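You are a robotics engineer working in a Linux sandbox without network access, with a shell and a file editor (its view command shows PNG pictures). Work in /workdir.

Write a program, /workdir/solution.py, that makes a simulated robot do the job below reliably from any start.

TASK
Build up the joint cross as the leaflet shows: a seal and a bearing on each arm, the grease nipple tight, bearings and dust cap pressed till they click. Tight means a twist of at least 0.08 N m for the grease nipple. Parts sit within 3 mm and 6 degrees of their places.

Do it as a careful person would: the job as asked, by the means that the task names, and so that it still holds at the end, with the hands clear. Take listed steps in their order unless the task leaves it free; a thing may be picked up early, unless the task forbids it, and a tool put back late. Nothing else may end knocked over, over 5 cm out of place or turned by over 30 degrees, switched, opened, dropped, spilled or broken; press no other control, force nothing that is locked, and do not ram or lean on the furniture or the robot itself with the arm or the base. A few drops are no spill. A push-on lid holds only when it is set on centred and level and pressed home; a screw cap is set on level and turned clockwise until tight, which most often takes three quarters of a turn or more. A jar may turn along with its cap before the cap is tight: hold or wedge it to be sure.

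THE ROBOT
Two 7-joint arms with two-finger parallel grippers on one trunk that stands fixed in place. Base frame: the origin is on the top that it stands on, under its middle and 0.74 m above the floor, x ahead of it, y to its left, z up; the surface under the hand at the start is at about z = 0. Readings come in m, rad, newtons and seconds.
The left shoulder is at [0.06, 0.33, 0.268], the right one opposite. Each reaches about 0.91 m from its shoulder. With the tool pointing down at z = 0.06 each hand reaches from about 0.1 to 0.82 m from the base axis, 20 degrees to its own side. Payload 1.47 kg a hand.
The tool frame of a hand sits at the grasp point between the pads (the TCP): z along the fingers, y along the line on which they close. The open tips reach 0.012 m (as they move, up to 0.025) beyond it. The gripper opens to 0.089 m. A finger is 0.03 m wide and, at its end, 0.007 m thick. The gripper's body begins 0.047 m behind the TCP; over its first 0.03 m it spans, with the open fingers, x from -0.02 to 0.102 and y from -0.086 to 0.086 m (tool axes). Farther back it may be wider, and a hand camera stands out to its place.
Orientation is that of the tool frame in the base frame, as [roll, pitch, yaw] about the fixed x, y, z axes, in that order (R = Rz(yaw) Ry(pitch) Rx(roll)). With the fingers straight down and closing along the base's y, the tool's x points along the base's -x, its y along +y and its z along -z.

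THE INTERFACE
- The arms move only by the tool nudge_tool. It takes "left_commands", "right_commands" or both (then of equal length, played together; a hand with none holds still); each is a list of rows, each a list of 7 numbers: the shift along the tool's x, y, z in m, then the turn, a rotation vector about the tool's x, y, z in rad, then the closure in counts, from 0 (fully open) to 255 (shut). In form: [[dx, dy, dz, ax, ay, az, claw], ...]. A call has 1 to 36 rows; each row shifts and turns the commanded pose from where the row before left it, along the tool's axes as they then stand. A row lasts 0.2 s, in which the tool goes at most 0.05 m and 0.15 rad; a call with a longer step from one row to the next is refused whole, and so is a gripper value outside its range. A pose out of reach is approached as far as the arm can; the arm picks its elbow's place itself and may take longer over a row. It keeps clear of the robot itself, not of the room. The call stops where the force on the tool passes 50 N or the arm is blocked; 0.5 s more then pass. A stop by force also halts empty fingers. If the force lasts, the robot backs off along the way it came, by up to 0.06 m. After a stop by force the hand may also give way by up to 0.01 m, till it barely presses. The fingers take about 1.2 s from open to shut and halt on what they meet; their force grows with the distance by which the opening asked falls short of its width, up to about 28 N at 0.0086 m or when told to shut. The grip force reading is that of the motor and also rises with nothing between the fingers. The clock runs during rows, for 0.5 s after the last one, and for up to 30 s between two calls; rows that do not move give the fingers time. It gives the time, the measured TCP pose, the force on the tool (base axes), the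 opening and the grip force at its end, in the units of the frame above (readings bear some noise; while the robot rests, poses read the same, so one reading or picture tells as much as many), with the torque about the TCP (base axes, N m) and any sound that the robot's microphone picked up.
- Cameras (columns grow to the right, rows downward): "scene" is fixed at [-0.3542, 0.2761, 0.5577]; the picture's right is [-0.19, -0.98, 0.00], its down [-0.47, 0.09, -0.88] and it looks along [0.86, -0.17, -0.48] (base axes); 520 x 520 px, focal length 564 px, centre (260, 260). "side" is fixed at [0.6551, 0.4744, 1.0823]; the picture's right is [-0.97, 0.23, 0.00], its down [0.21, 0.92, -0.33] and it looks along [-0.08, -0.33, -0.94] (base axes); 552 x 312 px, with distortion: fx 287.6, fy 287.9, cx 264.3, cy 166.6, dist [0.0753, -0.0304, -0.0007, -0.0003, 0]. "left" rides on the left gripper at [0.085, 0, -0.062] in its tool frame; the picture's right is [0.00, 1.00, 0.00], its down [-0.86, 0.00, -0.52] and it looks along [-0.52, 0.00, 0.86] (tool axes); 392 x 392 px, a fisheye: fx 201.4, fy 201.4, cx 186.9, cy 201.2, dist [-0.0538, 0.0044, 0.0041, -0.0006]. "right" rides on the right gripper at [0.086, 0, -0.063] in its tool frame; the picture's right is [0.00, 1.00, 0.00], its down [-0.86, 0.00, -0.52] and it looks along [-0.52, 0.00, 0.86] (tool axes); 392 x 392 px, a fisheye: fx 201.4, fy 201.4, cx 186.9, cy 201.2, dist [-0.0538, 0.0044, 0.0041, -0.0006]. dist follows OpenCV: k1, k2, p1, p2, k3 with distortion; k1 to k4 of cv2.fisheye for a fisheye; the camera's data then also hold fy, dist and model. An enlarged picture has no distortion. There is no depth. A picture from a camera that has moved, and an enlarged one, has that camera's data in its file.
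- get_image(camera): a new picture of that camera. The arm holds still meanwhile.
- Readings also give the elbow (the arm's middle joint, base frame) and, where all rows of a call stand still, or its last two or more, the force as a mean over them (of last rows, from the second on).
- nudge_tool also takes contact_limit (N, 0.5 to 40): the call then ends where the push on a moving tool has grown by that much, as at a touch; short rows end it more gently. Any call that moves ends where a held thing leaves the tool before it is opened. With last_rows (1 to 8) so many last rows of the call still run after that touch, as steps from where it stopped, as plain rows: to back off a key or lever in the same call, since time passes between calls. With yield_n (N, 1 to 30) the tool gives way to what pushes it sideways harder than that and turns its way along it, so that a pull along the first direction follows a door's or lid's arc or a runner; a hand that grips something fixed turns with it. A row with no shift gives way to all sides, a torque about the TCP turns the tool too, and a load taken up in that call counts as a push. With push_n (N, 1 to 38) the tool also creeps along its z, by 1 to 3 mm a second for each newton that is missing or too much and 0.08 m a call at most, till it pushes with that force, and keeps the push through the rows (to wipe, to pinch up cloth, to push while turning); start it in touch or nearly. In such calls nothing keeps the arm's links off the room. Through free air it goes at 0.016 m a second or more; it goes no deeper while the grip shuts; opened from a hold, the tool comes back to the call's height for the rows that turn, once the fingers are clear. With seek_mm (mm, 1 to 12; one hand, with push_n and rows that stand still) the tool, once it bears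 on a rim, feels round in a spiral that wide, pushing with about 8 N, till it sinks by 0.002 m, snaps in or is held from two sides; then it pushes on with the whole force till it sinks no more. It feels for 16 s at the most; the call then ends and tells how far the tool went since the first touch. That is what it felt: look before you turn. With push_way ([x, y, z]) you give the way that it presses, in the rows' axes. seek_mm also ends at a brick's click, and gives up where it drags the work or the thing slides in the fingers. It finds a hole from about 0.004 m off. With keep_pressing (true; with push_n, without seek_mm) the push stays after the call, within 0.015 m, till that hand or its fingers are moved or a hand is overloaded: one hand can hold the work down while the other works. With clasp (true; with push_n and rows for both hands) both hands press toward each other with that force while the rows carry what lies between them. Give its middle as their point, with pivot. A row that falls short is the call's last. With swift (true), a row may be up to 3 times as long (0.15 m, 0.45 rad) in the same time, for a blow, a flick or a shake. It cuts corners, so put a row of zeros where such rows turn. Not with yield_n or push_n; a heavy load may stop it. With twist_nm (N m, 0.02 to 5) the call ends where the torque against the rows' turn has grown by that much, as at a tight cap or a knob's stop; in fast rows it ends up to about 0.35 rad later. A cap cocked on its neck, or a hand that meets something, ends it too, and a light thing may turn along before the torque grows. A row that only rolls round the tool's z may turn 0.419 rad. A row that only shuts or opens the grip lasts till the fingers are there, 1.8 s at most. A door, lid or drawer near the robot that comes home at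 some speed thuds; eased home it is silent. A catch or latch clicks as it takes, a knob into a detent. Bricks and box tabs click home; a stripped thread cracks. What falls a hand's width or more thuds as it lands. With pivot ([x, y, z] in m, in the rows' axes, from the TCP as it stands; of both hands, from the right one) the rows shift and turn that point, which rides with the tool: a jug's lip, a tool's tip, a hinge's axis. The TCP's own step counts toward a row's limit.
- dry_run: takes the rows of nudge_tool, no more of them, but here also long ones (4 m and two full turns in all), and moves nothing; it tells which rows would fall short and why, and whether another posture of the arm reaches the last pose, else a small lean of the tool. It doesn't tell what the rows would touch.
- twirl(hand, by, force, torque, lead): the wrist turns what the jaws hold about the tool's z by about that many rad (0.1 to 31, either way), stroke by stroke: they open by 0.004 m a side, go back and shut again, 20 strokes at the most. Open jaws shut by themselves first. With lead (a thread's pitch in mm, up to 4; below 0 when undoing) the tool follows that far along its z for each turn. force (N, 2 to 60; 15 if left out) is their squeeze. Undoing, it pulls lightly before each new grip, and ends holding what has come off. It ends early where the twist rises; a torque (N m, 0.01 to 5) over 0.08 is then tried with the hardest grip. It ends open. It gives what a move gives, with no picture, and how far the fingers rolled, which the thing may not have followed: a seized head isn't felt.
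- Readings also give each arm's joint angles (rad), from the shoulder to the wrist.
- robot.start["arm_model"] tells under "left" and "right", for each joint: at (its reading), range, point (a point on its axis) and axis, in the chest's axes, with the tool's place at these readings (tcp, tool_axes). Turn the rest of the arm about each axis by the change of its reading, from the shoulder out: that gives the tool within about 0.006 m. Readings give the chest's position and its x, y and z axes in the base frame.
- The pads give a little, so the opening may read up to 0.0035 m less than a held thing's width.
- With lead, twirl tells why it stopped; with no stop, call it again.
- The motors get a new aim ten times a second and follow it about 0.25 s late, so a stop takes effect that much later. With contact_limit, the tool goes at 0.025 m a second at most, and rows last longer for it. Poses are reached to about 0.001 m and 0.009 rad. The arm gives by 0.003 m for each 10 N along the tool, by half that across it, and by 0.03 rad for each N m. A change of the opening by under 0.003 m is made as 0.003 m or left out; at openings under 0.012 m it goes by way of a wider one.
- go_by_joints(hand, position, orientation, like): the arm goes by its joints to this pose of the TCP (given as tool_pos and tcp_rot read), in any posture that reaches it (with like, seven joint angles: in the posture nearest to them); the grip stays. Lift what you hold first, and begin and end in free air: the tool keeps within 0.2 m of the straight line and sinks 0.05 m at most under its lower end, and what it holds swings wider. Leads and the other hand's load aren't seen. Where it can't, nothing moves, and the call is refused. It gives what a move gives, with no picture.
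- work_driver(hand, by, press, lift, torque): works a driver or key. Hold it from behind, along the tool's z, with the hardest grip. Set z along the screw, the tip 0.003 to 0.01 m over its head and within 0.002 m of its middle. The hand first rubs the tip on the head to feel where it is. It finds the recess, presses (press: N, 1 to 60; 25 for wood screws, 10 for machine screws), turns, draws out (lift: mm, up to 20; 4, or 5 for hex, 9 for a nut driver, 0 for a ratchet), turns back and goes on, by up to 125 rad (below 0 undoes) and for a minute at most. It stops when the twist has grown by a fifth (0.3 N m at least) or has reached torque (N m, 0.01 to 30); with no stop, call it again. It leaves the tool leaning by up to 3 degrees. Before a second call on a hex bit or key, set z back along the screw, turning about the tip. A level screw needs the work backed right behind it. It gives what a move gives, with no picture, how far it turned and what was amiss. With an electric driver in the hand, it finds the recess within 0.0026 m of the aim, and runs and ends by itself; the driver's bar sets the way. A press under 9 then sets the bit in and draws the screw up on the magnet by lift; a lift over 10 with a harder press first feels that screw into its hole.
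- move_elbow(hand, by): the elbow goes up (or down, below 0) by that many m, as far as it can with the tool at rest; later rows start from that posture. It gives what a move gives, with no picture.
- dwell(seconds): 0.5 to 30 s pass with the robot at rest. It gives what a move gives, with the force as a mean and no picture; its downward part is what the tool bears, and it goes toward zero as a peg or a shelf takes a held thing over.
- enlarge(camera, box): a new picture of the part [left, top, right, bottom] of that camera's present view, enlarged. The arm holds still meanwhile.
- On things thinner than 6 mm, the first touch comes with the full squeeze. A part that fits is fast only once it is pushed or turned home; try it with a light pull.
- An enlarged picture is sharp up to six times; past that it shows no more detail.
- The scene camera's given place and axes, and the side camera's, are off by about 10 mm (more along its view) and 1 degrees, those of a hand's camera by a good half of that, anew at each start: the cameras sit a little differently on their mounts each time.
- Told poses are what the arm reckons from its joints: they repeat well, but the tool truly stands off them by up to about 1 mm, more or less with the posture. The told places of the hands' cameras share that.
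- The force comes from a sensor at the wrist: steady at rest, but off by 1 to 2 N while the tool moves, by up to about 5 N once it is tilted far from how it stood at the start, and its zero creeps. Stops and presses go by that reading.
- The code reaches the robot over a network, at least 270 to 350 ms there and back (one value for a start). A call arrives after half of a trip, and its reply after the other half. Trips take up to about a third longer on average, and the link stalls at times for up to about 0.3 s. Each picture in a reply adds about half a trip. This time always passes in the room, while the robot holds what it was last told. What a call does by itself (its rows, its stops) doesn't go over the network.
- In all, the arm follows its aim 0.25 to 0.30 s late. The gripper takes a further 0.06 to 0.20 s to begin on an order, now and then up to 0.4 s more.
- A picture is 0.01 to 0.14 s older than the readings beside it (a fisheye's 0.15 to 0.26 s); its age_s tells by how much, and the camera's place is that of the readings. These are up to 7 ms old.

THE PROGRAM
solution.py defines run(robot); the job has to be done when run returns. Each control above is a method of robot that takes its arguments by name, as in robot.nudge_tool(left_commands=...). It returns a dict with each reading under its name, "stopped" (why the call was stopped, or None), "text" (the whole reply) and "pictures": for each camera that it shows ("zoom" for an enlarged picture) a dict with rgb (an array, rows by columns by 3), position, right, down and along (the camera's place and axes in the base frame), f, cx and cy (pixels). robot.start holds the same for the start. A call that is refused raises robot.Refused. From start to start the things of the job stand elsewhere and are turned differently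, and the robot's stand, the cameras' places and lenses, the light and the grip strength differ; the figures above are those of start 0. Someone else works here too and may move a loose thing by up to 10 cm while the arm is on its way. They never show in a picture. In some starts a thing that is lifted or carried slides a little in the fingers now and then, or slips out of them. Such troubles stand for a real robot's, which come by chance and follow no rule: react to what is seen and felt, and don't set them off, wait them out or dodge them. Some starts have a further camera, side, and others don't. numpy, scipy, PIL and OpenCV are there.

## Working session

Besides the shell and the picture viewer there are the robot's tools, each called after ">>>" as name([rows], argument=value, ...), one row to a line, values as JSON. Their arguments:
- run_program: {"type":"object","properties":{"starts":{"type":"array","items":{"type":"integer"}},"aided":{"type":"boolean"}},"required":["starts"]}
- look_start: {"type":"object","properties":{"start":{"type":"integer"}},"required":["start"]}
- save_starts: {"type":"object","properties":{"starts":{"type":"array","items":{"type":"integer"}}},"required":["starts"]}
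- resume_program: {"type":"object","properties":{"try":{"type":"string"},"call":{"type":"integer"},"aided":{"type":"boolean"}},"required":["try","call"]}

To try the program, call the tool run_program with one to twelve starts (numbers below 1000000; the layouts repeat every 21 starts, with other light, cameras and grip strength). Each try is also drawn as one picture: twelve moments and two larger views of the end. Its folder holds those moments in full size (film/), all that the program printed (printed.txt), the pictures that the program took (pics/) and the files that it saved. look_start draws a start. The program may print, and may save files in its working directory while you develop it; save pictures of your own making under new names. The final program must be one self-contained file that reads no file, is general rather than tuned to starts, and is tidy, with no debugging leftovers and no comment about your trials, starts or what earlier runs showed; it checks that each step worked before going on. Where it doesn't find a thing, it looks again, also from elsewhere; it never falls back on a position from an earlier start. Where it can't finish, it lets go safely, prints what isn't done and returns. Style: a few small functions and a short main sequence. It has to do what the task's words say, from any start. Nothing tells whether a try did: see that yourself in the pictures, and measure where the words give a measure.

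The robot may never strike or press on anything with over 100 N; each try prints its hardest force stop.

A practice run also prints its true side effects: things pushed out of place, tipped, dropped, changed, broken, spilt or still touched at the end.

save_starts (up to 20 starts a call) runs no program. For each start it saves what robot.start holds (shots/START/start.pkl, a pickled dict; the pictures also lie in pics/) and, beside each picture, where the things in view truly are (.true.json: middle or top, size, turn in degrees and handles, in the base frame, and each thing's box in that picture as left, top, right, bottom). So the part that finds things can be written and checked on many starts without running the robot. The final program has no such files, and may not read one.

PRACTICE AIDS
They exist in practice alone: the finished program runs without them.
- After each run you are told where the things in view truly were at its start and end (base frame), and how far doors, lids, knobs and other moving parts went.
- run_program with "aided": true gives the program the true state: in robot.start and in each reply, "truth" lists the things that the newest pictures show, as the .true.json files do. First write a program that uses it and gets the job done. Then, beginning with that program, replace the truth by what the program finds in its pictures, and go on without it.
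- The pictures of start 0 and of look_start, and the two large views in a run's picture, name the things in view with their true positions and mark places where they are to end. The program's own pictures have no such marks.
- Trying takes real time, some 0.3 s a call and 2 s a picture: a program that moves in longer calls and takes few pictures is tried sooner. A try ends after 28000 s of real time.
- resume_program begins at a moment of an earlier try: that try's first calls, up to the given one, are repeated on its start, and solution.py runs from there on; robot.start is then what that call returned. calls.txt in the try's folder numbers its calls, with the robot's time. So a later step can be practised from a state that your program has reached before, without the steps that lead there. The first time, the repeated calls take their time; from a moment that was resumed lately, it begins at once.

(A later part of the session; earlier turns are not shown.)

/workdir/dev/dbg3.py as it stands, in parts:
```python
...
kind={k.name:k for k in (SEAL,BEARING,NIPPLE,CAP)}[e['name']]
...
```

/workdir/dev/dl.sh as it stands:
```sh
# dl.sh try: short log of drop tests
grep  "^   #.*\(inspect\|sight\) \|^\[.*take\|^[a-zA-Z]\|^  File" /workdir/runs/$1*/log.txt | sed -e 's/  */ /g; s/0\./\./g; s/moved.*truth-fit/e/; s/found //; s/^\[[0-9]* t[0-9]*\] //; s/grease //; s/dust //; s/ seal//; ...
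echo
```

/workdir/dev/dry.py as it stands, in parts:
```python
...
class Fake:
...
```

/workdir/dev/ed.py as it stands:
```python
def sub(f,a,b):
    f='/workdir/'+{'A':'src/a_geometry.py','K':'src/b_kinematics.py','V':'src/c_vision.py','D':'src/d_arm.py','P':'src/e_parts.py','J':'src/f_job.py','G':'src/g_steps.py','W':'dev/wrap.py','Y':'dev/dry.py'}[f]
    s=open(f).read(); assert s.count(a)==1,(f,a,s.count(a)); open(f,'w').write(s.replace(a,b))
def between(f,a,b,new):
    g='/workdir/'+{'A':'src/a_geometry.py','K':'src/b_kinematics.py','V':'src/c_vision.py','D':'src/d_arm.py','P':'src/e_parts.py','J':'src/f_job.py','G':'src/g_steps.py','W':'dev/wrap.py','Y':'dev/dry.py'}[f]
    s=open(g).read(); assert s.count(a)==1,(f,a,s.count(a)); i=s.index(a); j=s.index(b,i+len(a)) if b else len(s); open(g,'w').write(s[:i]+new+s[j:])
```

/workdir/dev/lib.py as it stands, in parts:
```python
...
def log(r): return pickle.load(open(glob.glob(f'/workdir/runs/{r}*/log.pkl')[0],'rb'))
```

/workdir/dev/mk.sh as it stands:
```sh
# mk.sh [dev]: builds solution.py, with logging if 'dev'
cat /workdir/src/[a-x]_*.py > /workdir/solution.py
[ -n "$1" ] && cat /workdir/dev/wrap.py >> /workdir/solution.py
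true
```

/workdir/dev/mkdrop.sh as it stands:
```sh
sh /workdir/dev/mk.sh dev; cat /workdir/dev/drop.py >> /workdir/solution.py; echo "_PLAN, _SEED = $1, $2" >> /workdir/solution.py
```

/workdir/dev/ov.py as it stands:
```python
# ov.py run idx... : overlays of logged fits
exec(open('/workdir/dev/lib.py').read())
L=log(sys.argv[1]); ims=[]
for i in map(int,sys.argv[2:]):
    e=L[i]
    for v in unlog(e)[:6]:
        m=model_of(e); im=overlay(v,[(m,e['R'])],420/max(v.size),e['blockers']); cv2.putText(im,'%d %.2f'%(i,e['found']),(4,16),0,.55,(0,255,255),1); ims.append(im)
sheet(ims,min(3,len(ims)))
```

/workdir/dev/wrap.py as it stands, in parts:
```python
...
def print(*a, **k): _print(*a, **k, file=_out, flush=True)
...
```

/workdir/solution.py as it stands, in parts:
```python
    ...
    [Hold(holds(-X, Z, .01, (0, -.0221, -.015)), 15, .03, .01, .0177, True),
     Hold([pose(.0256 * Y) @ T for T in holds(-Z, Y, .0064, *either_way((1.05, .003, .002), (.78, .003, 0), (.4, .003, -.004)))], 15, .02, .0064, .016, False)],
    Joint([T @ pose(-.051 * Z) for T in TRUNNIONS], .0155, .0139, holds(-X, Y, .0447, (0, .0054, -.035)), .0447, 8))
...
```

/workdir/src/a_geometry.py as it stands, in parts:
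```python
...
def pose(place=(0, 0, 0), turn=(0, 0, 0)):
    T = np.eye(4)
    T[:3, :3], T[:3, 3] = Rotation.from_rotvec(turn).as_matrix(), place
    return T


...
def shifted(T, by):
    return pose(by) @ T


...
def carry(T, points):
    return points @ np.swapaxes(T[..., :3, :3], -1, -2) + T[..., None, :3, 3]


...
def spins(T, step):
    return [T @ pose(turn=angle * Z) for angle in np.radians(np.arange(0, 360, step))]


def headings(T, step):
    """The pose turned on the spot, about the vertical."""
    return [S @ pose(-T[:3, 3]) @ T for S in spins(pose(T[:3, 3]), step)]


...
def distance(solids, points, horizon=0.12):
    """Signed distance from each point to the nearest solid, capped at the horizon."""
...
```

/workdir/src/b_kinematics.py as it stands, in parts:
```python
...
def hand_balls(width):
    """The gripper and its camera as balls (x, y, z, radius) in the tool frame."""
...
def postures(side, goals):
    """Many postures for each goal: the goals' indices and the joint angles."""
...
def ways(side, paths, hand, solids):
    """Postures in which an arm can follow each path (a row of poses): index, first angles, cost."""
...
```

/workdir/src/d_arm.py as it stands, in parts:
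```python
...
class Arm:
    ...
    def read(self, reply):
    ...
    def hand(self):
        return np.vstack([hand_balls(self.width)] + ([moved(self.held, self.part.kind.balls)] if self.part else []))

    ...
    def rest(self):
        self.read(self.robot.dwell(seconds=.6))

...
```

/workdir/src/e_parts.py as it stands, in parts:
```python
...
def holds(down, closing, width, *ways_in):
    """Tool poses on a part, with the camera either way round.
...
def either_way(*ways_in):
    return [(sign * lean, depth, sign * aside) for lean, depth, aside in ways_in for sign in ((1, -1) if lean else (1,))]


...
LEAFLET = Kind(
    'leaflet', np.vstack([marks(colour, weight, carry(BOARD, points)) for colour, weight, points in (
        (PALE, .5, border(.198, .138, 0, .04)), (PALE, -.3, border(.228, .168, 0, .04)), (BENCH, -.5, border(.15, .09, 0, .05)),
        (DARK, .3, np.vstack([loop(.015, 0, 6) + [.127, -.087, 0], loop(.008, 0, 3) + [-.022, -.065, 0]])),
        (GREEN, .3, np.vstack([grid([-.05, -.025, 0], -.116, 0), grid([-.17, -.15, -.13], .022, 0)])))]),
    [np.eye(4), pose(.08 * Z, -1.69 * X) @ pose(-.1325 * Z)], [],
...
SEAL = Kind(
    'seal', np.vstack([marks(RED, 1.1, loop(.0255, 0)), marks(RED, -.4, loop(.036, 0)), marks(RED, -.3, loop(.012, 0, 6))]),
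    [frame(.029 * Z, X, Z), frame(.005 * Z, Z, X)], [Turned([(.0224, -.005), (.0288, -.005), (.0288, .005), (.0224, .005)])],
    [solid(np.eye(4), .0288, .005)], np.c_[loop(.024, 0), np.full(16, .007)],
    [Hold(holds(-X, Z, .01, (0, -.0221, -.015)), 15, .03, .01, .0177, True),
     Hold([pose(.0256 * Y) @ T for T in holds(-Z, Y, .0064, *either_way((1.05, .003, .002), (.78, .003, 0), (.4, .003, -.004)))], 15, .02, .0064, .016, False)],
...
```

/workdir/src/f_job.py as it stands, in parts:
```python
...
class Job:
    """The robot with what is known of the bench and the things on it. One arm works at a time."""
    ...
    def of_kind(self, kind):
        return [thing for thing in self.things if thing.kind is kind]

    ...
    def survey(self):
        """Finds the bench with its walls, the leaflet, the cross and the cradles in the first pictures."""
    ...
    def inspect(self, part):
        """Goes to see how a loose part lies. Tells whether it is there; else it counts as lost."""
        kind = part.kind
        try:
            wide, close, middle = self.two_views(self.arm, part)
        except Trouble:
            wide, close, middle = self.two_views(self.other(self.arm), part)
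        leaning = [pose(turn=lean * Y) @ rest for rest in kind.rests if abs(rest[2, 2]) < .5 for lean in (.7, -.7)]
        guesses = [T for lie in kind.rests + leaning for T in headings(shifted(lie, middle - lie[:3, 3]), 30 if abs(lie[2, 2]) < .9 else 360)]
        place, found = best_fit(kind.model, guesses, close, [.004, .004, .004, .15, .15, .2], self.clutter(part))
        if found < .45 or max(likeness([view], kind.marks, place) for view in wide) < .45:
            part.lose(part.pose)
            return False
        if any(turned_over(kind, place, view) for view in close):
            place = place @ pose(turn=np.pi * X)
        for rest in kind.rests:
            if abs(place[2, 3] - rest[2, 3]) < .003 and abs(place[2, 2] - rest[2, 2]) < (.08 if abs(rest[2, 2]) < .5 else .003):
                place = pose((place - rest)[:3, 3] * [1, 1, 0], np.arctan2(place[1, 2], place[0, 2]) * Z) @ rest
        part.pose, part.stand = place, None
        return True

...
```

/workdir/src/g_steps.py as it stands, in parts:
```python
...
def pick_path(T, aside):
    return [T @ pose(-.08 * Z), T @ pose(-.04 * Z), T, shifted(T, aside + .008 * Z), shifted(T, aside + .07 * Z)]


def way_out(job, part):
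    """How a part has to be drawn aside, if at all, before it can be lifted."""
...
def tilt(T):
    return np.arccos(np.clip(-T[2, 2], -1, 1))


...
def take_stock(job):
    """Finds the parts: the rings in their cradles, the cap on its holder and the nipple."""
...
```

View /workdir/dev/t.png

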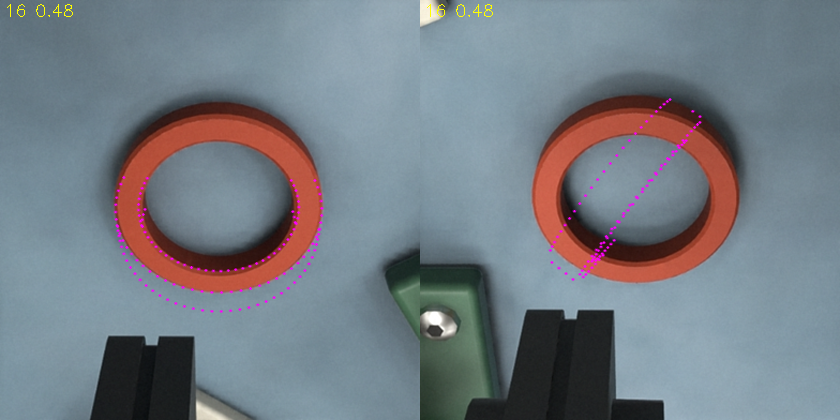

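```bash
cd /workdir && export OMP_NUM_THREADS=1 && python - <<'EOF'
exec(open('/workdir/dev/ed.py').read())
sub(J,"""        guesses = [T for lie in kind.rests + leaning for T in headings(shifted(lie, middle - lie[:3, 3]), 30 if abs(lie[2, 2]) < .9 else 360)]
""","""        lies = [shifted(lie, middle - lie[:3, 3]) for lie in kind.rests + leaning if lie[2, 3] < middle[2] + .012]
        lies += [shifted(rest, middle * [1, 1, 0]) for rest in kind.rests if abs(rest[2, 3] - middle[2]) < .012] or kind.rests[:1]
        guesses = [T for lie in lies for T in headings(lie, 30 if abs(lie[2, 2]) < .9 else 360)]
""")
EOF
grep -n -B3 "no hand can get" runs/021_start46/log.txt runs/021_start48/log.txt | grep "inspect" | cut -c1-200 | head; python dev/dbg3.py 4 021_start46 $(grep -B3 "no hand can get" runs/021_start46/log.txt | grep inspect | head -1 | sed 's/ *#\([0-9]*\).*/\1/')
```

```text
runs/021_start46/log.txt-144-   #44 inspect seal found 0.63 at [0.6781 0.0455 0.0117] moved [-1.1  0.4 -0.4] turn [2.105 0.246 2.07 ] truth-fit [-1.1  0.5  1.3]
runs/021_start46/log.txt-149-   #45 inspect seal found 0.64 at [0.678  0.0454 0.0116] moved [-1.3  0.2  0.2] turn [2.102 0.23  2.086] truth-fit [-1.   0.6  1.4]
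runs/021_start46/log.txt-154-   #46 inspect seal found 0.64 at [0.6783 0.0455 0.0116] moved [-1.1  0.2 -0.5] turn [2.093 0.271 2.052] truth-fit [-1.3  0.5  1.4]
runs/021_start46/log.txt-159-   #47 inspect seal found 0.65 at [0.6782 0.0457 0.012 ] moved [-1.1  0.8  1.1] turn [2.098 0.251 2.066] truth-fit [-1.2  0.3  1. ]
runs/021_start48/log.txt-68-   #12 inspect seal found 0.60 at [ 0.4596 -0.1867  0.0128] moved [1.4 2.  1.1] turn [2.319 0.167 1.918] truth-fit [-0.6  0.7  0.2]
runs/021_start48/log.txt-74-   #13 inspect seal found 0.56 at [ 0.4597 -0.1868  0.0126] moved [ 1.3  1.9 -0.1] turn [2.331 0.203 1.954] truth-fit [-0.7  0.8  0.4]
runs/021_start48/log.txt-80-   #14 inspect seal found 0.61 at [ 0.4599 -0.1865  0.0129] moved [ 1.2  2.1 -0.1] turn [2.386 0.291 2.   ] truth-fit [-0.9  0.5  0.1]
runs/021_start48/log.txt-86-   #15 inspect seal found 0.62 at [ 0.4596 -0.1868  0.0126] moved [1.5 1.9 0. ] turn [2.293 0.13  1.928] truth-fit [-0.6  0.8  0.4]
z [0.0179 0.2415 0.9702] aside [0.0275 0.0476 0.    ]
right 1 0 n 19 free 1 best g [0.004  0.004  0.0012 0.0022 0.004 ] ways 0  
right 1 2 n 19 free 0 best g [ 0.004  -0.0082 -0.0186 -0.0106  0.004 ] ways 0  
right 1 4 n 24 free 0 best g [ 0.004   0.004   0.0014 -0.0014  0.004 ] ways 0  
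right 1 6 n 24 free 0 best g [ 0.004   0.004  -0.0092 -0.0012  0.004 ] ways 0  
right 1 8 n 24 free 0 best g [ 0.004   0.004  -0.0009 -0.002   0.004 ] ways 0  
right 1 10 n 24 free 1 best g [0.004  0.004  0.0012 0.004  0.004 ] ways 0  Traceback (most recent call last):
  File "<stdin>", line 2, in <module>
NameError: name 'J' is not defined
```

```bash
cd /workdir && cat dev/ed.py; cat dev/dry.py; cat dev/lib.py
```

```text
def sub(f,a,b):
    f='/workdir/'+{'A':'src/a_geometry.py','K':'src/b_kinematics.py','V':'src/c_vision.py','D':'src/d_arm.py','P':'src/e_parts.py','J':'src/f_job.py','G':'src/g_steps.py','W':'dev/wrap.py','Y':'dev/dry.py'}[f]
    s=open(f).read(); assert s.count(a)==1,(f,a,s.count(a)); open(f,'w').write(s.replace(a,b))
def between(f,a,b,new):
    g='/workdir/'+{'A':'src/a_geometry.py','K':'src/b_kinematics.py','V':'src/c_vision.py','D':'src/d_arm.py','P':'src/e_parts.py','J':'src/f_job.py','G':'src/g_steps.py','W':'dev/wrap.py','Y':'dev/dry.py'}[f]
    s=open(g).read(); assert s.count(a)==1,(f,a,s.count(a)); i=s.index(a); j=s.index(b,i+len(a)) if b else len(s); open(g,'w').write(s[:i]+new+s[j:])
exec(open('/workdir/dev/lib.py').read())
import traceback
class Fake:
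    class Refused(Exception): pass
    def __init__(s,n):
        s.start=load(n); s.q={h:np.array(s.start[h+'_joint angles']) for h in MIRROR}; s.w={h:OPEN for h in MIRROR}; s.calls=0; s.low=9; s.job=None; s.notes=[]
    def reply(s,**k):
        r={'stopped':None,'text':'','heard':'',**k}; s.calls+=1
        for h,q in s.q.items():
            T=tool_poses(h,q)[0]; r.update({h+'_tool_pos':T[:3,3],h+'_tcp_rot':Rotation.from_matrix(T[:3,:3]).as_euler('xyz'),h+'_joint angles':q,h+'_grip_width':s.w[h],h+'_wrist_force':[0,0,0],h+'_wrist_torque':[0,0,0],h+'_grip_force':0})
        return r
    def check(s,h,qs):
        arm=[a for a in s.job.arms if a.side==h][0]; g=clearance(h,np.array(qs),arm.hand(),s.job.solids(arm))[:,0].min(); s.low=min(s.low,g) if s.calls>3 else 9
    def nudge_tool(s,**k):
        for h in MIRROR:
            rows=k.get(h+'_commands',[])
            if not rows: continue
            assert len(rows)<=36
            T=tool_poses(h,s.q[h])[0]
            for row in rows:
                assert norm(row[:3])<=.05 and norm(row[3:6])<=.15, row
                T=T@pose(row[:3],row[3:6])
            q,ok=reach(h,T[None],[s.q[h]]); s.q[h]=q[0]; s.w[h]=max(OPEN*(1-row[6]/255),s.hw); s.check(h,q)
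            if not ok[0]: s.notes.append('OUT')
        return s.reply()
    hw=0
    def go_by_joints(s,hand,position,orientation,like): s.check(hand,np.linspace(s.q[hand],like,8)); s.q[hand]=np.array(like); return s.reply()
    def dwell(s,**k): return s.reply()
    def twirl(s,hand,**k):
        q=np.tile(s.q[hand],(24,1)); q[:,6]=np.linspace(-3,3,24); arm=s.job.arm
        s.notes.append('twirl%d'%(1000*clearance(hand,q,hand_balls(.03),s.job.solids(arm,*s.job.of_kind(NIPPLE)))[:,1].min())); return s.reply(stopped='twist')
    def enlarge(s,camera,**k): return {'pictures':{'zoom':s.start['pictures'][camera]}}
    def get_image(s,camera): return {'pictures':{camera:s.start['pictures'][camera]}}
def true_pose(s,kind,near=None):
    th=things(s); nm={'seal':'red seal','bearing':'needle bearing','grease nipple':'grease nipple','dust cap':'yellow dust cap','holder':'yellow dust cap','cradle':'bearing cradle'}[kind.name]
    c=[t for t in th if t['name']==nm]
    t=c[0] if near is None else min(c,key=lambda t:norm(t['centre']-near)); a=np.radians(t['yaw'])
    if kind is HOLDER: return pose(np.multiply(t['centre'],[1,1,0]),(a-np.pi/2)*Z)@pose(-.024*X)
    if kind is CRADLE:
        t=max(c,key=lambda t:min([norm(np.array(t['centre'])[:2]-k.pose[:2,3]) for k in F.job.of_kind(CRADLE) if k.pose is not None]+[9])); T=pose(np.multiply(t['centre'],[1,1,0]),np.radians(t['yaw'])*Z)
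        se=[np.array(u['centre']) for u in th if u['name']=='red seal']
        return min(spins(T,180),key=lambda T:min(norm(carry(T,SLOTS['seal'][0][None,:3,3])[0]-u) for u in se))
    if kind is CAP: return frame([*t['centre'][:2],.0335],-Z,X)
    return frame([*t['centre'][:2],{'seal':.037,'bearing':.0378,'grease nipple':.0085}[kind.name]],heading(a-np.pi/2),Z)
fit=lambda model,T,*a,**k:(T,np.eye(4),1)
best_fit=lambda model,g,*a,**k:(g[0],1)
Job.track=lambda *a:True
def _seek(job,thing): job.watch(job.arm,job.cross.pose[:3,3],.42,shun=[job.arm.pose]); thing.pose=true_pose(S,thing.kind)
Job.seek=_seek
View.tinted=lambda s,c:s
Job.inspect=lambda job,part:True
turned_over=lambda *a:False
def _sight(job,arm,part):
    arm.close_up(part.pose[:3,3],.04)
    if not getattr(part,'taken',0): part.pose=true_pose(S,part.kind,part.pose[:3,3])
Job.sight=_sight
_take,_let=take,let_go
def take(arm,part,hold,tool):
    F.notes.append('%s%s%d/%d'%(arm.side[0].upper(),part.kind.name[0],[h is hold for h in part.kind.holds].index(True),np.degrees(tilt(tool[2])))); part.taken=1
    g=arm.grip
    def gg(w): F.hw=hold.width*(w==0); g(w)
    arm.grip=gg
    try: _take(arm,part,hold,tool)
    finally: del arm.grip
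def let_go(arm): F.hw=0; F.notes[-1]+='>%d'%np.degrees(tilt(arm.pose)); _let(arm)
def short_of_seat(job,part): part.fast=True; part.pose=job.cross.pose@part.kind.joint.seats[part.seat]; job.arm.close_up(part.pose[:3,3],.04); return 0
_init=Job.__init__
def _i(s,r): _init(s,r); r.job=s
Job.__init__=_i
if __name__=='__main__':
  for S in map(int,sys.argv[1:]):
    F=Fake(S); t=time.time()
    try: run(F)
    except Exception: traceback.print_exc()
    print(S,'t%d calls %d low %.3f'%(time.time()-t,F.calls,F.low),' '.join(F.notes),flush=True)
import glob,pickle,json,sys,time

for _f in sorted(glob.glob('/workdir/src/[a-x]_*.py')): exec(compile(open(_f).read(),_f,'exec'))
np.set_printoptions(precision=4,suppress=True,linewidth=170)
def load(s): return pickle.load(open(f'/workdir/shots/{s}/start.pkl','rb'))
def things(s):
    d={}
    for f in sorted(glob.glob(f'/workdir/shots/{s}/pics/*.true.json')):
        for t in json.load(open(f))['things']: d[(t['name'],tuple(t['centre']))]=t
    return list(d.values())
def sheet(ims,n,size=None,out='/workdir/dev/t.png'):
    if size: ims=[cv2.resize(i,None,fx=size/max(i.shape[:2]),fy=size/max(i.shape[:2]),interpolation=cv2.INTER_AREA) for i in ims]
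    h=max(i.shape[0] for i in ims); w=max(i.shape[1] for i in ims)
    ims=[np.pad(i,((0,h-i.shape[0]),(0,w-i.shape[1]),(0,0))) for i in ims]
    while len(ims)%n: ims.append(ims[0]*0)
    cv2.imwrite(out,np.vstack([np.hstack(ims[i:i+n]) for i in range(0,len(ims),n)]))
class Dummy:
    def __init__(s,T,w,mount): s.pose,s.width,s.mount=T,w,mount
def overlay(view,items,scale=1.,blockers=()):
    im=cv2.resize(view.data['rgb'][:,:,::-1],None,fx=scale,fy=scale,interpolation=cv2.INTER_CUBIC)
    for model,T in items:
        P,_,_=outline(model,T,view,view.camera(),blockers)
        for u in (view.project(carry(T,P))[0]+.5)*scale-.5: cv2.circle(im,tuple(int(round(a*16)) for a in u),12,(255,0,255),-1,cv2.LINE_AA,4)
    return im
M0=pose([0.0942,-0.0051,-0.0759],[-0.4326,-0.4093,1.5238])
PAL=np.array([(200,170,120),(255,0,0),(0,200,0),(0,0,255),(0,255,255),(255,255,255),(70,0,70),(0,120,200)],'f4')
def classim(v):
    c=v.colours(); k=c.argmax(-1); m=c.max(-1)[...,None]
    im=(PAL[k]*m+(1-m)*110)
    im[v.depth<9]*=.5
    return im.astype('u1')
class R0:
    def __init__(s,n): s.start=load(n)
def unlog(e):
    V=[]
    for p in e['views']:
        v=View(p['data']); v.fingers=p['fingers']
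        if p['tool'] is not None: v.arm=Dummy(p['tool'],0,p['mount']); v.tool=p['tool']
        if p['depth'] is not None: v.depth=p['depth'].astype('f4')
        V.append(v)
    return V
def model_of(e): return {k.name:k for k in (SEAL,BEARING,NIPPLE,CAP,CROSS,CRADLE,HOLDER)}[e['name']].model
def log(r): return pickle.load(open(glob.glob(f'/workdir/runs/{r}*/log.pkl')[0],'rb'))
```

```bash
cd /workdir && export OMP_NUM_THREADS=1 && sed -i '1i A,K,V,D,P,J,G,W,Y="AKVDPJGWY"' dev/ed.py && python - <<'EOF'
exec(open('/workdir/dev/ed.py').read())
sub(J,"""        guesses = [T for lie in kind.rests + leaning for T in headings(shifted(lie, middle - lie[:3, 3]), 30 if abs(lie[2, 2]) < .9 else 360)]
""","""        lies = [shifted(lie, middle - lie[:3, 3]) for lie in kind.rests + leaning if lie[2, 3] < middle[2] + .012]
        lies += [shifted(rest, middle * [1, 1, 0]) for rest in kind.rests if abs(rest[2, 3] - middle[2]) < .012] or kind.rests[:1]
        guesses = [T for lie in lies for T in headings(lie, 30 if abs(lie[2, 2]) < .9 else 360)]
""")
EOF
cat > dev/dbg4.py <<'EOF'
# dbg4.py layout run idx : which wall pinches would work on this seal
__name__='x'
exec(open('/workdir/dev/dry.py').read())
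S=int(sys.argv[1]); e=log(sys.argv[2])[int(sys.argv[3])]; F=Fake(S); job=Job(F); job.survey(); take_stock(job)
part=job.of_kind(SEAL)[0]; part.pose,part.stand=e['R'],None
print('in cross frame',carry(inv(job.cross.pose),part.pose[None,:3,3]), 'leaflet',carry(inv(job.of_kind(LEAFLET)[0].pose),part.pose[None,:3,3]))
for aside in (0*Z,way_out(job,part)):
  for arm in job.arms:
    solids=job.solids(arm,part,parked=True); out=[]
    for wi in [(1.05, .003, .002), (.78, .003, 0), (.4, .003, -.004),(1.05,.001,.002),(.78,.001,0),(.4,.001,-.004),(.2,.001,-.008),(0,.001,-.015),(0,-.001,-.015)]:
        Ts=[part.pose@T@pose(.0256*Y)@tool for dn in (Z,-Z) for tool in holds(dn,Y,.0064,*either_way(wi)) for T in spins(np.eye(4),15)]
        Ts=[T for T in Ts if tilt(T)<1.25]
        P=np.array([pick_path(T,aside) for T in Ts]); hand=hand_balls(.02); m=carry(P,hand[:,:3]); g=(np.minimum(distance(solids,m,.05),m[...,2])-hand[:,3]).min(2).min(1)
        c=ways(arm.side,P,hand,solids)[2]; ik=postures(arm.side,P[g>0,2])[0] if (g>0).any() else []
        out.append('%d/%d/%d'%((g>0).sum(),len(set(ik)),len(c)))
    print(aside.round(2),arm.side,' '.join(out))
EOF
python dev/dbg4.py 4 021_start46 44; python dev/dbg4.py 6 021_start48 12
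```

```text
in cross frame [[-0.0838  0.0493  0.0117]] leaflet [[ 0.0597 -0.179   0.0117]]
[0. 0. 0.] right 4/0/0 7/1/0 13/0/0 4/0/0 7/1/0 13/0/0 42/4/10 16/0/0 16/0/0
[0. 0. 0.] left 4/0/0 7/1/0 13/5/0 4/0/0 7/1/0 13/5/0 42/42/41 16/16/27 16/16/29
[0.03 0.05 0.  ] right 2/0/0 1/0/0 4/0/0 2/0/0 1/0/0 4/0/0 9/0/0 6/0/0 6/0/0
[0.03 0.05 0.  ] left 2/0/0 1/0/0 4/1/0 2/0/0 1/0/0 4/1/0 9/9/6 6/6/3 6/6/3
in cross frame [[0.0908 0.0244 0.0128]] leaflet [[ 0.1032 -0.1385  0.0128]]
[0. 0. 0.] right 0/0/0 0/0/0 0/0/0 0/0/0 0/0/0 1/1/0 1/1/0 1/1/0 1/1/0
[0. 0. 0.] left 0/0/0 0/0/0 0/0/0 0/0/0 0/0/0 1/1/0 1/1/0 1/1/0 1/1/0
[0. 0. 0.] right 0/0/0 0/0/0 0/0/0 0/0/0 0/0/0 1/1/0 1/1/0 1/1/0 1/1/0
[0. 0. 0.] left 0/0/0 0/0/0 0/0/0 0/0/0 0/0/0 1/1/0 1/1/0 1/1/0 1/1/0
```

```bash
cd /workdir && export OMP_NUM_THREADS=1 && python dev/ov.py 021_start48 12
```

```text
(no output)
```

View /workdir/dev/t.png

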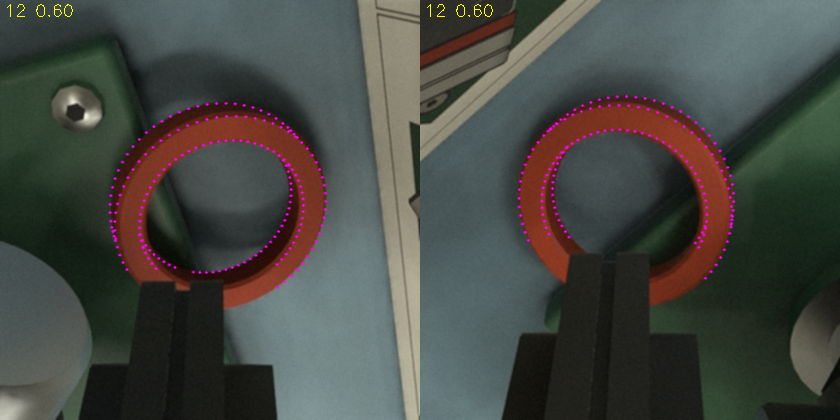

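```bash
cd /workdir && export OMP_NUM_THREADS=1 && python - <<'EOF'
exec(open('/workdir/dev/ed.py').read())
sub(P,"either_way((1.05, .003, .002), (.78, .003, 0), (.4, .003, -.004)))], 15, .02, .0064, .016, False)]","either_way(\n         (1.05, .003, .002), (.78, .003, 0), (.4, .003, -.004), (.2, .002, -.008)))], 15, .02, .0064, .016, False)]")
EOF
python dev/dbg3.py 4 021_start46 44 | grep -v "ways 0"; sh dev/mkdrop.sh "[(BEARING,3),(NIPPLE,2),(CAP,3)]" 1; tail -1 solution.py; python -c "import ast;ast.parse(open('solution.py').read())"
```

```text
z [0.0179 0.2415 0.9702] aside [0.0275 0.0476 0.    ]
left 1 13 n 24 free 3 best g [0.004 0.004 0.004 0.004 0.004] ways 6 1.55 rest 2.08
_PLAN, _SEED = [(BEARING,3),(NIPPLE,2),(CAP,3)], 1
```

>>> run_program(starts=[44,46,48,54], aided=true)

```text
start 44: the program ran to its end; ended at 2850 s after 1334 calls; force stops 0; side effects: none; picture: runs/022_start44/film.png
truly, at the start (base frame, m): red seal middle [0.524, 0.118, 0.037], turned -159.0 degrees; red seal middle [0.431, 0.082, 0.037], turned -159.0 degrees; red seal middle [0.831, 0.034, 0.037], turned 162.0 degrees; red seal middle [0.736, 0.065, 0.037], turned 162.0 degrees; needle bearing middle [0.551, 0.048, 0.038], turned -159.0 degrees; needle bearing middle [0.458, 0.012, 0.038], turned -159.0 degrees; needle bearing middle [0.808, -0.037, 0.038], turned 162.0 degrees; needle bearing middle [0.713, -0.006, 0.038], turned 162.0 degrees; grease nipple middle [0.159, 0.067, 0.009], turned -41.0 degrees; yellow dust cap middle [0.058, 0.129, 0.034], turned -91.0 degrees; leaflet middle [0.651, -0.318, 0.133], turned -161.0 degrees; bearing cradle middle [0.492, 0.063, 0.008], turned -159.0 degrees
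truly, at the end (base frame, m): red seal middle [0.525, 0.118, 0.037], turned -159.0 degrees; red seal middle [0.431, 0.083, 0.037], turned -162.0 degrees; red seal middle [0.831, 0.034, 0.037], turned 162.0 degrees; red seal middle [0.736, 0.065, 0.037], turned 162.0 degrees; needle bearing middle [0.552, 0.048, 0.038], turned -159.0 degrees; needle bearing middle [0.433, -0.153, 0.03], turned 180.0 degrees; needle bearing middle [0.808, -0.037, 0.038], turned 162.0 degrees; needle bearing middle [0.713, -0.006, 0.038], turned 162.0 degrees; grease nipple middle [0.603, -0.165, 0.009], turned -100.0 degrees; yellow dust cap middle [0.434, -0.155, 0.067], turned 145.0 degrees; bearing cradle middle [0.771, 0.012, 0.008], turned 162.0 degrees; bearing cradle middle [0.493, 0.063, 0.008], turned -159.0 degrees

start 46: the program ran to its end; ended at 1480 s after 723 calls; force stops 0; side effects: none; picture: runs/022_start46/film.png
truly, at the start (base frame, m): red seal middle [0.367, -0.155, 0.037], turned 3.0 degrees; red seal middle [0.467, -0.15, 0.037], turned 3.0 degrees; red seal middle [0.105, -0.168, 0.037], turned 5.0 degrees; red seal middle [0.205, -0.159, 0.037], turned 5.0 degrees; needle bearing middle [0.363, -0.081, 0.038], turned 3.0 degrees; needle bearing middle [0.463, -0.075, 0.038], turned 3.0 degrees; needle bearing middle [0.099, -0.093, 0.038], turned 5.0 degrees; needle bearing middle [0.199, -0.085, 0.038], turned 5.0 degrees; grease nipple middle [0.781, -0.025, 0.009], turned -119.0 degrees; yellow dust cap middle [0.799, -0.192, 0.034], turned 127.0 degrees; bearing cradle middle [0.415, -0.113, 0.008], turned 3.0 degrees; bearing cradle middle [0.152, -0.124, 0.008], turned 5.0 degrees; leaflet middle [0.585, 0.206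, 0.133], turned 12.0 degrees
truly, at the end (base frame, m): red seal middle [0.367, -0.155, 0.037], turned 3.0 degrees; red seal middle [0.467, -0.15, 0.037], turned 3.0 degrees; red seal middle [0.105, -0.168, 0.037], turned 5.0 degrees; red seal middle [0.205, -0.159, 0.037], turned 5.0 degrees; needle bearing middle [0.363, -0.081, 0.038], turned 3.0 degrees; needle bearing middle [0.578, 0.113, 0.014], turned -123.0 degrees; needle bearing middle [0.099, -0.093, 0.038], turned 5.0 degrees; needle bearing middle [0.199, -0.085, 0.038], turned 5.0 degrees; grease nipple middle [0.533, 0.095, 0.009], turned -44.0 degrees; yellow dust cap middle [0.77, -0.169, 0.008], turned -105.0 degrees; nipple holder middle [0.78, -0.206, 0.017], turned 37.0 degrees; bearing cradle middle [0.415, -0.113, 0.008], turned 3.0 degrees; leaflet middle [0.608, 0.251, 0.133], turned 7.0 degrees

start 48: the program ran to its end; ended at 2793 s after 1428 calls; force stops 0; side effects: none; picture: runs/022_start48/film.png
truly, at the start (base frame, m): red seal middle [0.169, -0.115, 0.037], turned -45.0 degrees; red seal middle [0.24, -0.185, 0.037], turned -45.0 degrees; red seal middle [0.07, 0.155, 0.037], turned -61.0 degrees; red seal middle [0.118, 0.068, 0.037], turned -61.0 degrees; needle bearing middle [0.221, -0.061, 0.038], turned -45.0 degrees; needle bearing middle [0.292, -0.131, 0.038], turned -45.0 degrees; needle bearing middle [0.135, 0.192, 0.038], turned -61.0 degrees; needle bearing middle [0.184, 0.104, 0.038], turned -61.0 degrees; grease nipple middle [0.572, -0.343, 0.009], turned -141.0 degrees; yellow dust cap middle [0.558, -0.484, 0.034], turned 32.0 degrees; leaflet middle [0.502, -0.023, 0.133], turned -49.0 degrees; bearing cradle middle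 [0.232, -0.121, 0.008], turned -45.0 degrees; bearing cradle middle [0.129, 0.131, 0.008], turned -61.0 degrees
truly, at the end (base frame, m): red seal middle [0.168, -0.114, 0.037], turned -45.0 degrees; red seal middle [0.231, -0.191, 0.037], turned -45.0 degrees; red seal middle [0.07, 0.155, 0.037], turned -61.0 degrees; red seal middle [0.118, 0.068, 0.037], turned -61.0 degrees; needle bearing middle [0.221, -0.061, 0.038], turned -45.0 degrees; needle bearing middle [0.283, -0.214, 0.031], turned 62.0 degrees; needle bearing middle [0.135, 0.192, 0.038], turned -61.0 degrees; needle bearing middle [0.184, 0.104, 0.038], turned -61.0 degrees; grease nipple middle [0.396, -0.546, 0.009], turned 135.0 degrees; yellow dust cap middle [0.65, -0.343, 0.007], turned 1.0 degrees; nipple holder middle [0.544, -0.464, 0.017], turned -56.0 degrees; leaflet middle [0.502, -0.023, 0.133], turned -49.0 degrees

start 54: the program ran to its end; ended at 1818 s after 948 calls; force stops 0; side effects: none; picture: runs/022_start54/film.png
truly, at the start (base frame, m): red seal middle [0.114, -0.067, 0.037], turned -76.0 degrees; red seal middle [0.139, -0.163, 0.037], turned -76.0 degrees; red seal middle [0.117, 0.216, 0.037], turned -100.0 degrees; red seal middle [0.1, 0.118, 0.037], turned -100.0 degrees; needle bearing middle [0.187, -0.048, 0.038], turned -76.0 degrees; needle bearing middle [0.212, -0.145, 0.038], turned -76.0 degrees; needle bearing middle [0.191, 0.204, 0.038], turned -100.0 degrees; needle bearing middle [0.174, 0.105, 0.038], turned -100.0 degrees; grease nipple middle [0.262, -0.527, 0.009], turned 70.0 degrees; yellow dust cap middle [0.329, -0.582, 0.034], turned -1.0 degrees; nipple holder middle [0.329, -0.558, 0.017], turned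 -91.0 degrees; bearing cradle middle [0.166, -0.105, 0.008], turned -76.0 degrees; leaflet middle [0.606, -0.184, 0.133], turned -90.0 degrees
truly, at the end (base frame, m): red seal middle [0.114, -0.067, 0.037], turned -76.0 degrees; red seal middle [0.139, -0.163, 0.037], turned -76.0 degrees; red seal middle [0.117, 0.216, 0.037], turned -100.0 degrees; red seal middle [0.1, 0.118, 0.037], turned -100.0 degrees; needle bearing middle [0.187, -0.048, 0.038], turned -76.0 degrees; needle bearing middle [0.498, -0.355, 0.014], turned -104.0 degrees; needle bearing middle [0.191, 0.204, 0.038], turned -100.0 degrees; needle bearing middle [0.174, 0.105, 0.038], turned -100.0 degrees; grease nipple middle [0.23, -0.381, 0.021], turned -23.0 degrees; yellow dust cap middle [0.101, -0.64, 0.007], turned 126.0 degrees; nipple holder middle [0.329, -0.558, 0.017], turned -91.0 degrees; bearing cradle middle [0.166, -0.105, 0.008], turned -76.0 degrees; leaflet middle [0.628, -0.179, 0.133], turned -84.0 degrees
```

```bash
cd /workdir && for s in 44 46 48 54; do echo "== $s"; sh dev/dl.sh 022_start$s 520; done
```

```text
== 44
DROP .73 [ .37 -.01 .13]| #8 inspect .23 [.374 .055 .062] e [ -5.9 5.1 -31.2]| #13 inspect .15 [.537 .033 .016 ] e [14.5 14.7 22. ]| #14 inspect .17 [.051 -.312 .016] e [317.4 373.9 14.7]| #15 inspect .19 [.087 .292 .015] e [ 281.9 -231.5 15.3]| #20 inspect .84 [.368 .061 .030] e [ .9 -.1 .6]| #21 inspect .16 [.119 .306 .035] e [ 249.1 -245.3 -4.5]| #22 inspect .23 [-.025 .316 .041] e [ 394.3 -255.6 -1.7]| #23 inspect .14 [.035 .282 .030] e [ 333.2 -221.3 .1]|the is nowhere to be seen| #24 inspect .18 [.032 .288 .0
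DROP cap .44 [.16 .11 .15]| #83 inspect cap .44 [.417 -.159 .023 ] e [-248.3 255.2 -15. ]| #88 inspect cap .99 [.168 .095 .005] e [.2 .2 2.6]|take right cap hold 0 tilt 44|the cap did not get to its place|the cap did not get to its place|the cap did not get to its place|the cap did not get to its place|the cap did not get to its place|the cap did not get to its place| #92 inspect cap .00 [.374 -.125 .036 ] e [ 59.2 -28.6 31. ]| #93 inspect cap .00 [. . .007] e [ 434. -154. 59.5]| #94 inspect cap .45 [.434 -.172 .03

== 46
DROP .88 [.55 .02 .14]| #4 inspect .13 [.088 .316 .000] e [ 1.1 -409.8 37.9]| #5 inspect .20 [.028 -.291 .019] e [ 7.2 198.9 18.2]| #6 inspect .23 [.098 -.326 -.011] e [ 1. 233.8 49.9]| #7 inspect .11 [.494 .203 .027] e [ 83.7 -91.9 -13.5]| #12 inspect .00 [. . .013] e [ 99. -93. 24.7]| #13 inspect .20 [-.021 .320 .039] e [ 12.5 -413.7 -1.1]| #14 inspect .24 [.025 -.319 -.008] e [ 73.3 226.2 46.6]|the is nowhere to be seen| #15 inspect .17 [.030 -.294 .011] e [ 68.5 201. 26.7]| #16 inspect .19 [.042 -.281 .024] e [
DROP nipple .05 [.27 .07 .08]| #37 inspect nipple .57 [.298 .174 .009] e [-.6 -.1 -.5]|take left nipple hold 0 tilt 5|RESULT nipple 1 True 31
DROP nipple .77 [.57 .01 .15]|the nipple is nowhere to be seen|the nipple is nowhere to be seen|the nipple is nowhere to be seen|the nipple is nowhere to be seen|RESULT nipple 2 False 181|take right cap hold 0 tilt 22|RESULT cap 0 True 15
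DROP cap .13 [ .78 -.17 .12]| #46 inspect cap .90 [.771 -.169 .005] e [-1.2 .1 2.6]| #51 inspect cap .95 [.770 -.168 .007] e [-.4 -.5 .8]|no hand can get at the cap| #56 inspect cap .76 [.770 -.168 .006] e [-.6 -.1 1.4]|no hand can get at the cap| #61 inspect cap .94 [.770 -.168 .006] e [-.5 -.4 1.1]|no hand can get at the cap| #66 inspect cap .94 [.770 -.168 .007 ] e [-.3 -.4 1. ]|no hand can get at the cap|RESULT cap 1 False 47|END calls 723 t 1479.4 cpu 358|

== 48
DROP .53 [ .3 -.23 .13]| #4 inspect .00 [. . .013] e [184. 104. 24.7]| #5 inspect .22 [.090 -.360 .016] e [192.5 146.6 14.8]| #6 inspect .31 [.091 -.308 -.012] e [191.3 94.3 43.8]| #7 inspect .19 [.092 -.344 .010] e [19.1 13.1 2.1]| #8 inspect .21 [.108 .3 .029 ] e [ 26.5 -108. 9. ]| #9 inspect .20 [.054 -.296 .004] e [228.3 82.1 26.2]| #10 inspect .17 [.020 .302 .011] e [ 114.2 -11.1 26.9]| #11 inspect .21 [.099 -.343 .013] e [183.2 129.3 17.4]| #12 inspect .21 [.016 .304 .008] e [ 118.5 -112.3 29.6]| #13 inspect 
DROP nipple .77 [ .43 -.26 .18]| #90 inspect nipple .35 [.274 -.234 .057] e [ 146.8 -293.2 -48.5]| #91 inspect nipple .82 [.422 -.526 .007] e [-1. -1.3 1.1]|take right nipple hold 0 tilt 5|RESULT nipple 1 True 33
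DROP nipple .33 [ .4 -.4 .1]| #99 inspect nipple .80 [.473 -.360 .008] e [-.2 1.3 .6]|take right nipple hold 2 tilt 0|the nipple did not get to its place| #103 inspect nipple .76 [.409 -.523 .008] e [-1.9 -.1 .9]|take right nipple hold 0 tilt 5|RESULT nipple 2 True 49|take right cap hold 0 tilt 0|RESULT cap 0 True 10
DROP cap .31 [ .53 -.4 .15]| #113 inspect cap .99 [.525 -.386 .006] e [-.9 .1 .1]|take right cap hold 0 tilt 44|take right cap hold 0 tilt 44|take right cap hold 0 tilt 44|take right cap hold 0 tilt 44|the cap cannot be held for fitting|take right cap hold 0 tilt 44|take right cap hold 0 tilt 44|the cap did not get to its place| #127 inspect cap .95 [.637 -.279 .006] e [-.4 -.4 .4]|take right cap hold 0 tilt 44|take right cap hold 0 tilt 44|take right cap hold 0 tilt 44|take right cap hold 0 tilt 44|the cap cannot 

== 54
DROP .46 [ .35 -.29 .16]| #8 inspect .12 [.193 -.151 .027] e [ -6.6 103.1 1.7]| #13 inspect .16 [.169 -.134 .059] e [ 17.2 86.5 -21.6]| #18 inspect .15 [.204 -.097 .024] e [-17.6 49.3 13.3]| #23 inspect .20 [.151 -.075 .044] e [35.1 27. -6.2]| #24 inspect .56 [-.002 -.001 .016 ] e [189.1 -46.5 22. ]| #29 inspect .15 [.147 -.124 .041] e [39.7 76.2 -3.3]| #30 inspect .24 [.019 .007 .019] e [168. -55. 18.8]| #31 inspect .00 [. . .013] e [187. -48. 24.7]| #32 inspect .20 [.060 .265 .037] e [13.5 -61.7 .7]| #33 inspect 
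DROP nipple .65 [ .27 -.37 .18]| #56 inspect nipple .81 [.145 -.558 .008] e [-.6 -.2 .6]|take right nipple hold 0 tilt 5|RESULT nipple 1 True 27
DROP nipple .73 [ .24 -.39 .19]| #58 inspect nipple .38 [.232 -.388 .026] e [-2.8 7.5 -5.6]|the nipple is nowhere to be seen| #59 inspect nipple .66 [.230 -.380 .020] e [-.4 -.8 .8]| #60 inspect nipple .74 [.230 -.38 .020] e [-.2 -1. .8]|no hand can get at the nipple| #61 inspect nipple .44 [.231 -.377 .020] e [-1.7 -3.1 .3]| #62 inspect nipple .64 [.230 -.380 .020] e [-.2 -.5 .5]| #63 inspect nipple .44 [.231 -.379 .020] e [-1.2 -1.9 .1]| #64 inspect nipple .81 [.230 -.380 .020] e [-.3 -.4 .7]| #65 inspect nipple 
DROP cap .67 [ .31 -.39 .2 ]| #80 inspect cap .49 [.231 -.379 .021] e [-13.7 -26.4 -14.9]| #81 inspect cap .63 [.220 -.363 .006] e [-119.3 -276.7 .1]| #82 inspect cap .65 [.221 -.365 .008] e [-12. -275. -1.2]|no hand can get at the cap| #83 inspect cap .66 [.220 -.365 .006] e [-119.2 -274.6 .2]|no hand can get at the cap| #84 inspect cap .52 [.221 -.366 .009] e [-12.9 -273.3 -2.9]| #85 inspect cap .61 [.220 -.365 .008] e [-119.9 -274.8 -1.1]| #86 inspect cap .70 [.221 -.365 .008] e [-12.2 -274.8 -1.3]|no hand can g
```

```bash
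cd /workdir && for s in 44 46 48 54; do echo "== $s"; awk '/DROP bearing/{f=1} f' runs/022_start$s/log.txt | grep -v "track\|spot cradle\|spot holder" | head -12 | cut -c1-150 | sed 's/  */ /g; s/0\./\./g'; done; ls runs/022_start46/pics | sed -n 1,60p | grep png | tr '\n' ' '
```

```text
== 44
DROP bearing .73 [ .37 -.01 .13]
[36 t82] recover !!!!
 call 38 nudge_tool p [ .3348 -.0279 .2 ] F [.0, -.1, -.1] w .0
 spot bearing .75 [.367 .058 .03 ] x [. . 1.] z [.04 1. . ]
 spot bearing .75 [.358 .069 .03 ] x [. . 1.] z [.7 .71 . ]
 spot bearing .65 [.365 .03 .03 ] x [. . 1.] z [-.72 .69 . ]
 #8 inspect bearing found .23 at [.3749 .0559 .0622] moved [-.2 .3 .4] turn [ 1.155 -1.175 1.218] truth-fit [ -5.9 5.1 -31.2]
 spot bearing .78 [.482 .051 .03 ] x [. . 1.] z [ .27 -.96 . ]
 spot bearing .12 [.514 .028 .03 ] x [. . 1.] z [-.49 .87 . ]
 spot bearing .09 [.51 .04 .03] x [. . 1.] z [ .12 -.99 . ]
 #13 inspect bearing found .15 at [.5375 .0333 .016 ] moved [12.2 -5.5 1.2] turn [ .098 .297 -.011] truth-fit [14.5 14.7 22. ]
 spot bearing .65 [ .028 -.288 .03 ] x [. . 1.] z [ .8 -.6 . ]
== 46
DROP bearing .88 [.55 .02 .14]
[39 t82] recover !!!!
 call 41 nudge_tool p [.5694 .0603 .2054] F [-.1, .0, .0] w .0
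 spot bearing .62 [.109 .274 .03 ] x [. . 1.] z [ .58 -.82 . ]
 spot bearing .68 [.112 .316 .013] x [ .91 -.42 . ] z [. . 1.]
 spot bearing .88 [.107 .276 .03 ] x [. . 1.] z [ .43 -.9 . ]
 #4 inspect bearing found .13 at [.0889 .3168 .0001] moved [ 2.4 -1.3 -1.3] turn [ .028 -.171 -.014] truth-fit [ 1.1 -409.8 37.9]
 spot bearing .58 [ .416 -.067 .03 ] x [. . 1.] z [ 1. -.1 . ]
 spot bearing .32 [ .129 -.074 .03 ] x [. . 1.] z [-.18 .98 . ]
 spot bearing .46 [.133 .305 .03 ] x [. . 1.] z [-1. .09 . ]
 spot bearing .65 [ .049 -.261 .03 ] x [. . 1.] z [ .27 -.96 . ]
 spot bearing .69 [ .048 -.28 .03 ] x [. . 1.] z [ .51 -.86 . ]
== 48
DROP bearing .53 [ .3 -.23 .13]
 call 37 nudge_tool {'heard': 'thud'} p [ .3391 -.2535 .1492] F [-.2, .2, -.1] w .076
[38 t82] recover !!!!
 call 40 nudge_tool p [ .3422 -.2516 .199 ] F [-.1, -.5, -.3] w .0
 spot bearing .86 [-.013 -.307 .03 ] x [. . 1.] z [-.67 .74 . ]
 spot bearing .72 [-.011 -.358 .03 ] x [. . 1.] z [-.96 -.28 . ]
 spot bearing .75 [-.006 -.314 .03 ] x [. . 1.] z [-.71 .7 . ]
 #4 inspect bearing found .00 at [. . .0133] moved [. . .] turn [. . .] truth-fit [184. 104. 24.7]
 spot bearing .67 [ .087 -.381 .03 ] x [. . 1.] z [.03 1. . ]
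 spot bearing .83 [ .126 -.361 .03 ] x [. . 1.] z [-.94 .34 . ]
 spot bearing .84 [ .091 -.398 .03 ] x [. . 1.] z [ .31 -.95 . ]
 #5 inspect bearing found .22 at [ .0905 -.3606 .0162] moved [ 7.1 -5.1 1.7] turn [.211 .193 .045] truth-fit [192.5 146.6 14.8]
== 54
DROP bearing .46 [ .35 -.29 .16]
[41 t89] recover !!!!
 call 43 nudge_tool p [ .3366 -.3252 .221 ] F [-.2, -.1, .0] w .0
 spot bearing .98 [ .196 -.184 .03 ] x [. . 1.] z [-.2 .98 . ]
 spot bearing .69 [ .2 -.161 .03 ] x [. . 1.] z [-1. -.01 . ]
 spot bearing .05 [ .178 -.127 .03 ] x [. . 1.] z [-.06 -1. . ]
 #8 inspect bearing found .12 at [ .1936 -.1511 .0273] moved [ 4.7 -4.2 18.8] turn [.33 .165 .003] truth-fit [ -6.6 103.1 1.7]
 spot bearing .86 [ .226 -.179 .03 ] x [. . 1.] z [-.08 1. . ]
 spot bearing .95 [ .175 -.161 .03 ] x [. . 1.] z [-.99 -.16 . ]
 spot bearing .66 [ .155 -.109 .03 ] x [. . 1.] z [ .11 -.99 . ]
 #13 inspect bearing found .16 at [ .1698 -.1345 .0596] moved [-1.1 -3.4 -4.5] turn [-.459 -.825 -.948] truth-fit [ 17.2 86.5 -21.6]
 spot bearing .81 [ .234 -.148 .03 ] x [. . 1.] z [.96 .29 . ]
000_left.png 000_right.png 000_scene.png 000_side.png 009_right.png 013_zoom.png 017_zoom.png 021_zoom.png 025_zoom.png 028_zoom.png 033_right.png 038_right.png 039_zoom.png 058_right.png 064_right.png 066_zoom.png 072_right.png 073_zoom.png 081_right.png 085_right.png 089_right.png 094_right.png 098_right.png 099_zoom.png 106_right.png 107_zoom.png 120_right.png 124_right.png 125_zoom.png 128_right.png 
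```

```bash
cd /workdir && sh dev/mk.sh dev && tail -3 solution.py
```

```text
        import traceback; print(traceback.format_exc())
    finally:
        pickle.dump(_LOG, open('log.pkl', 'wb')); print('END calls', _N[0], 't', _T[0], 'cpu', round(time.process_time() - t))
```

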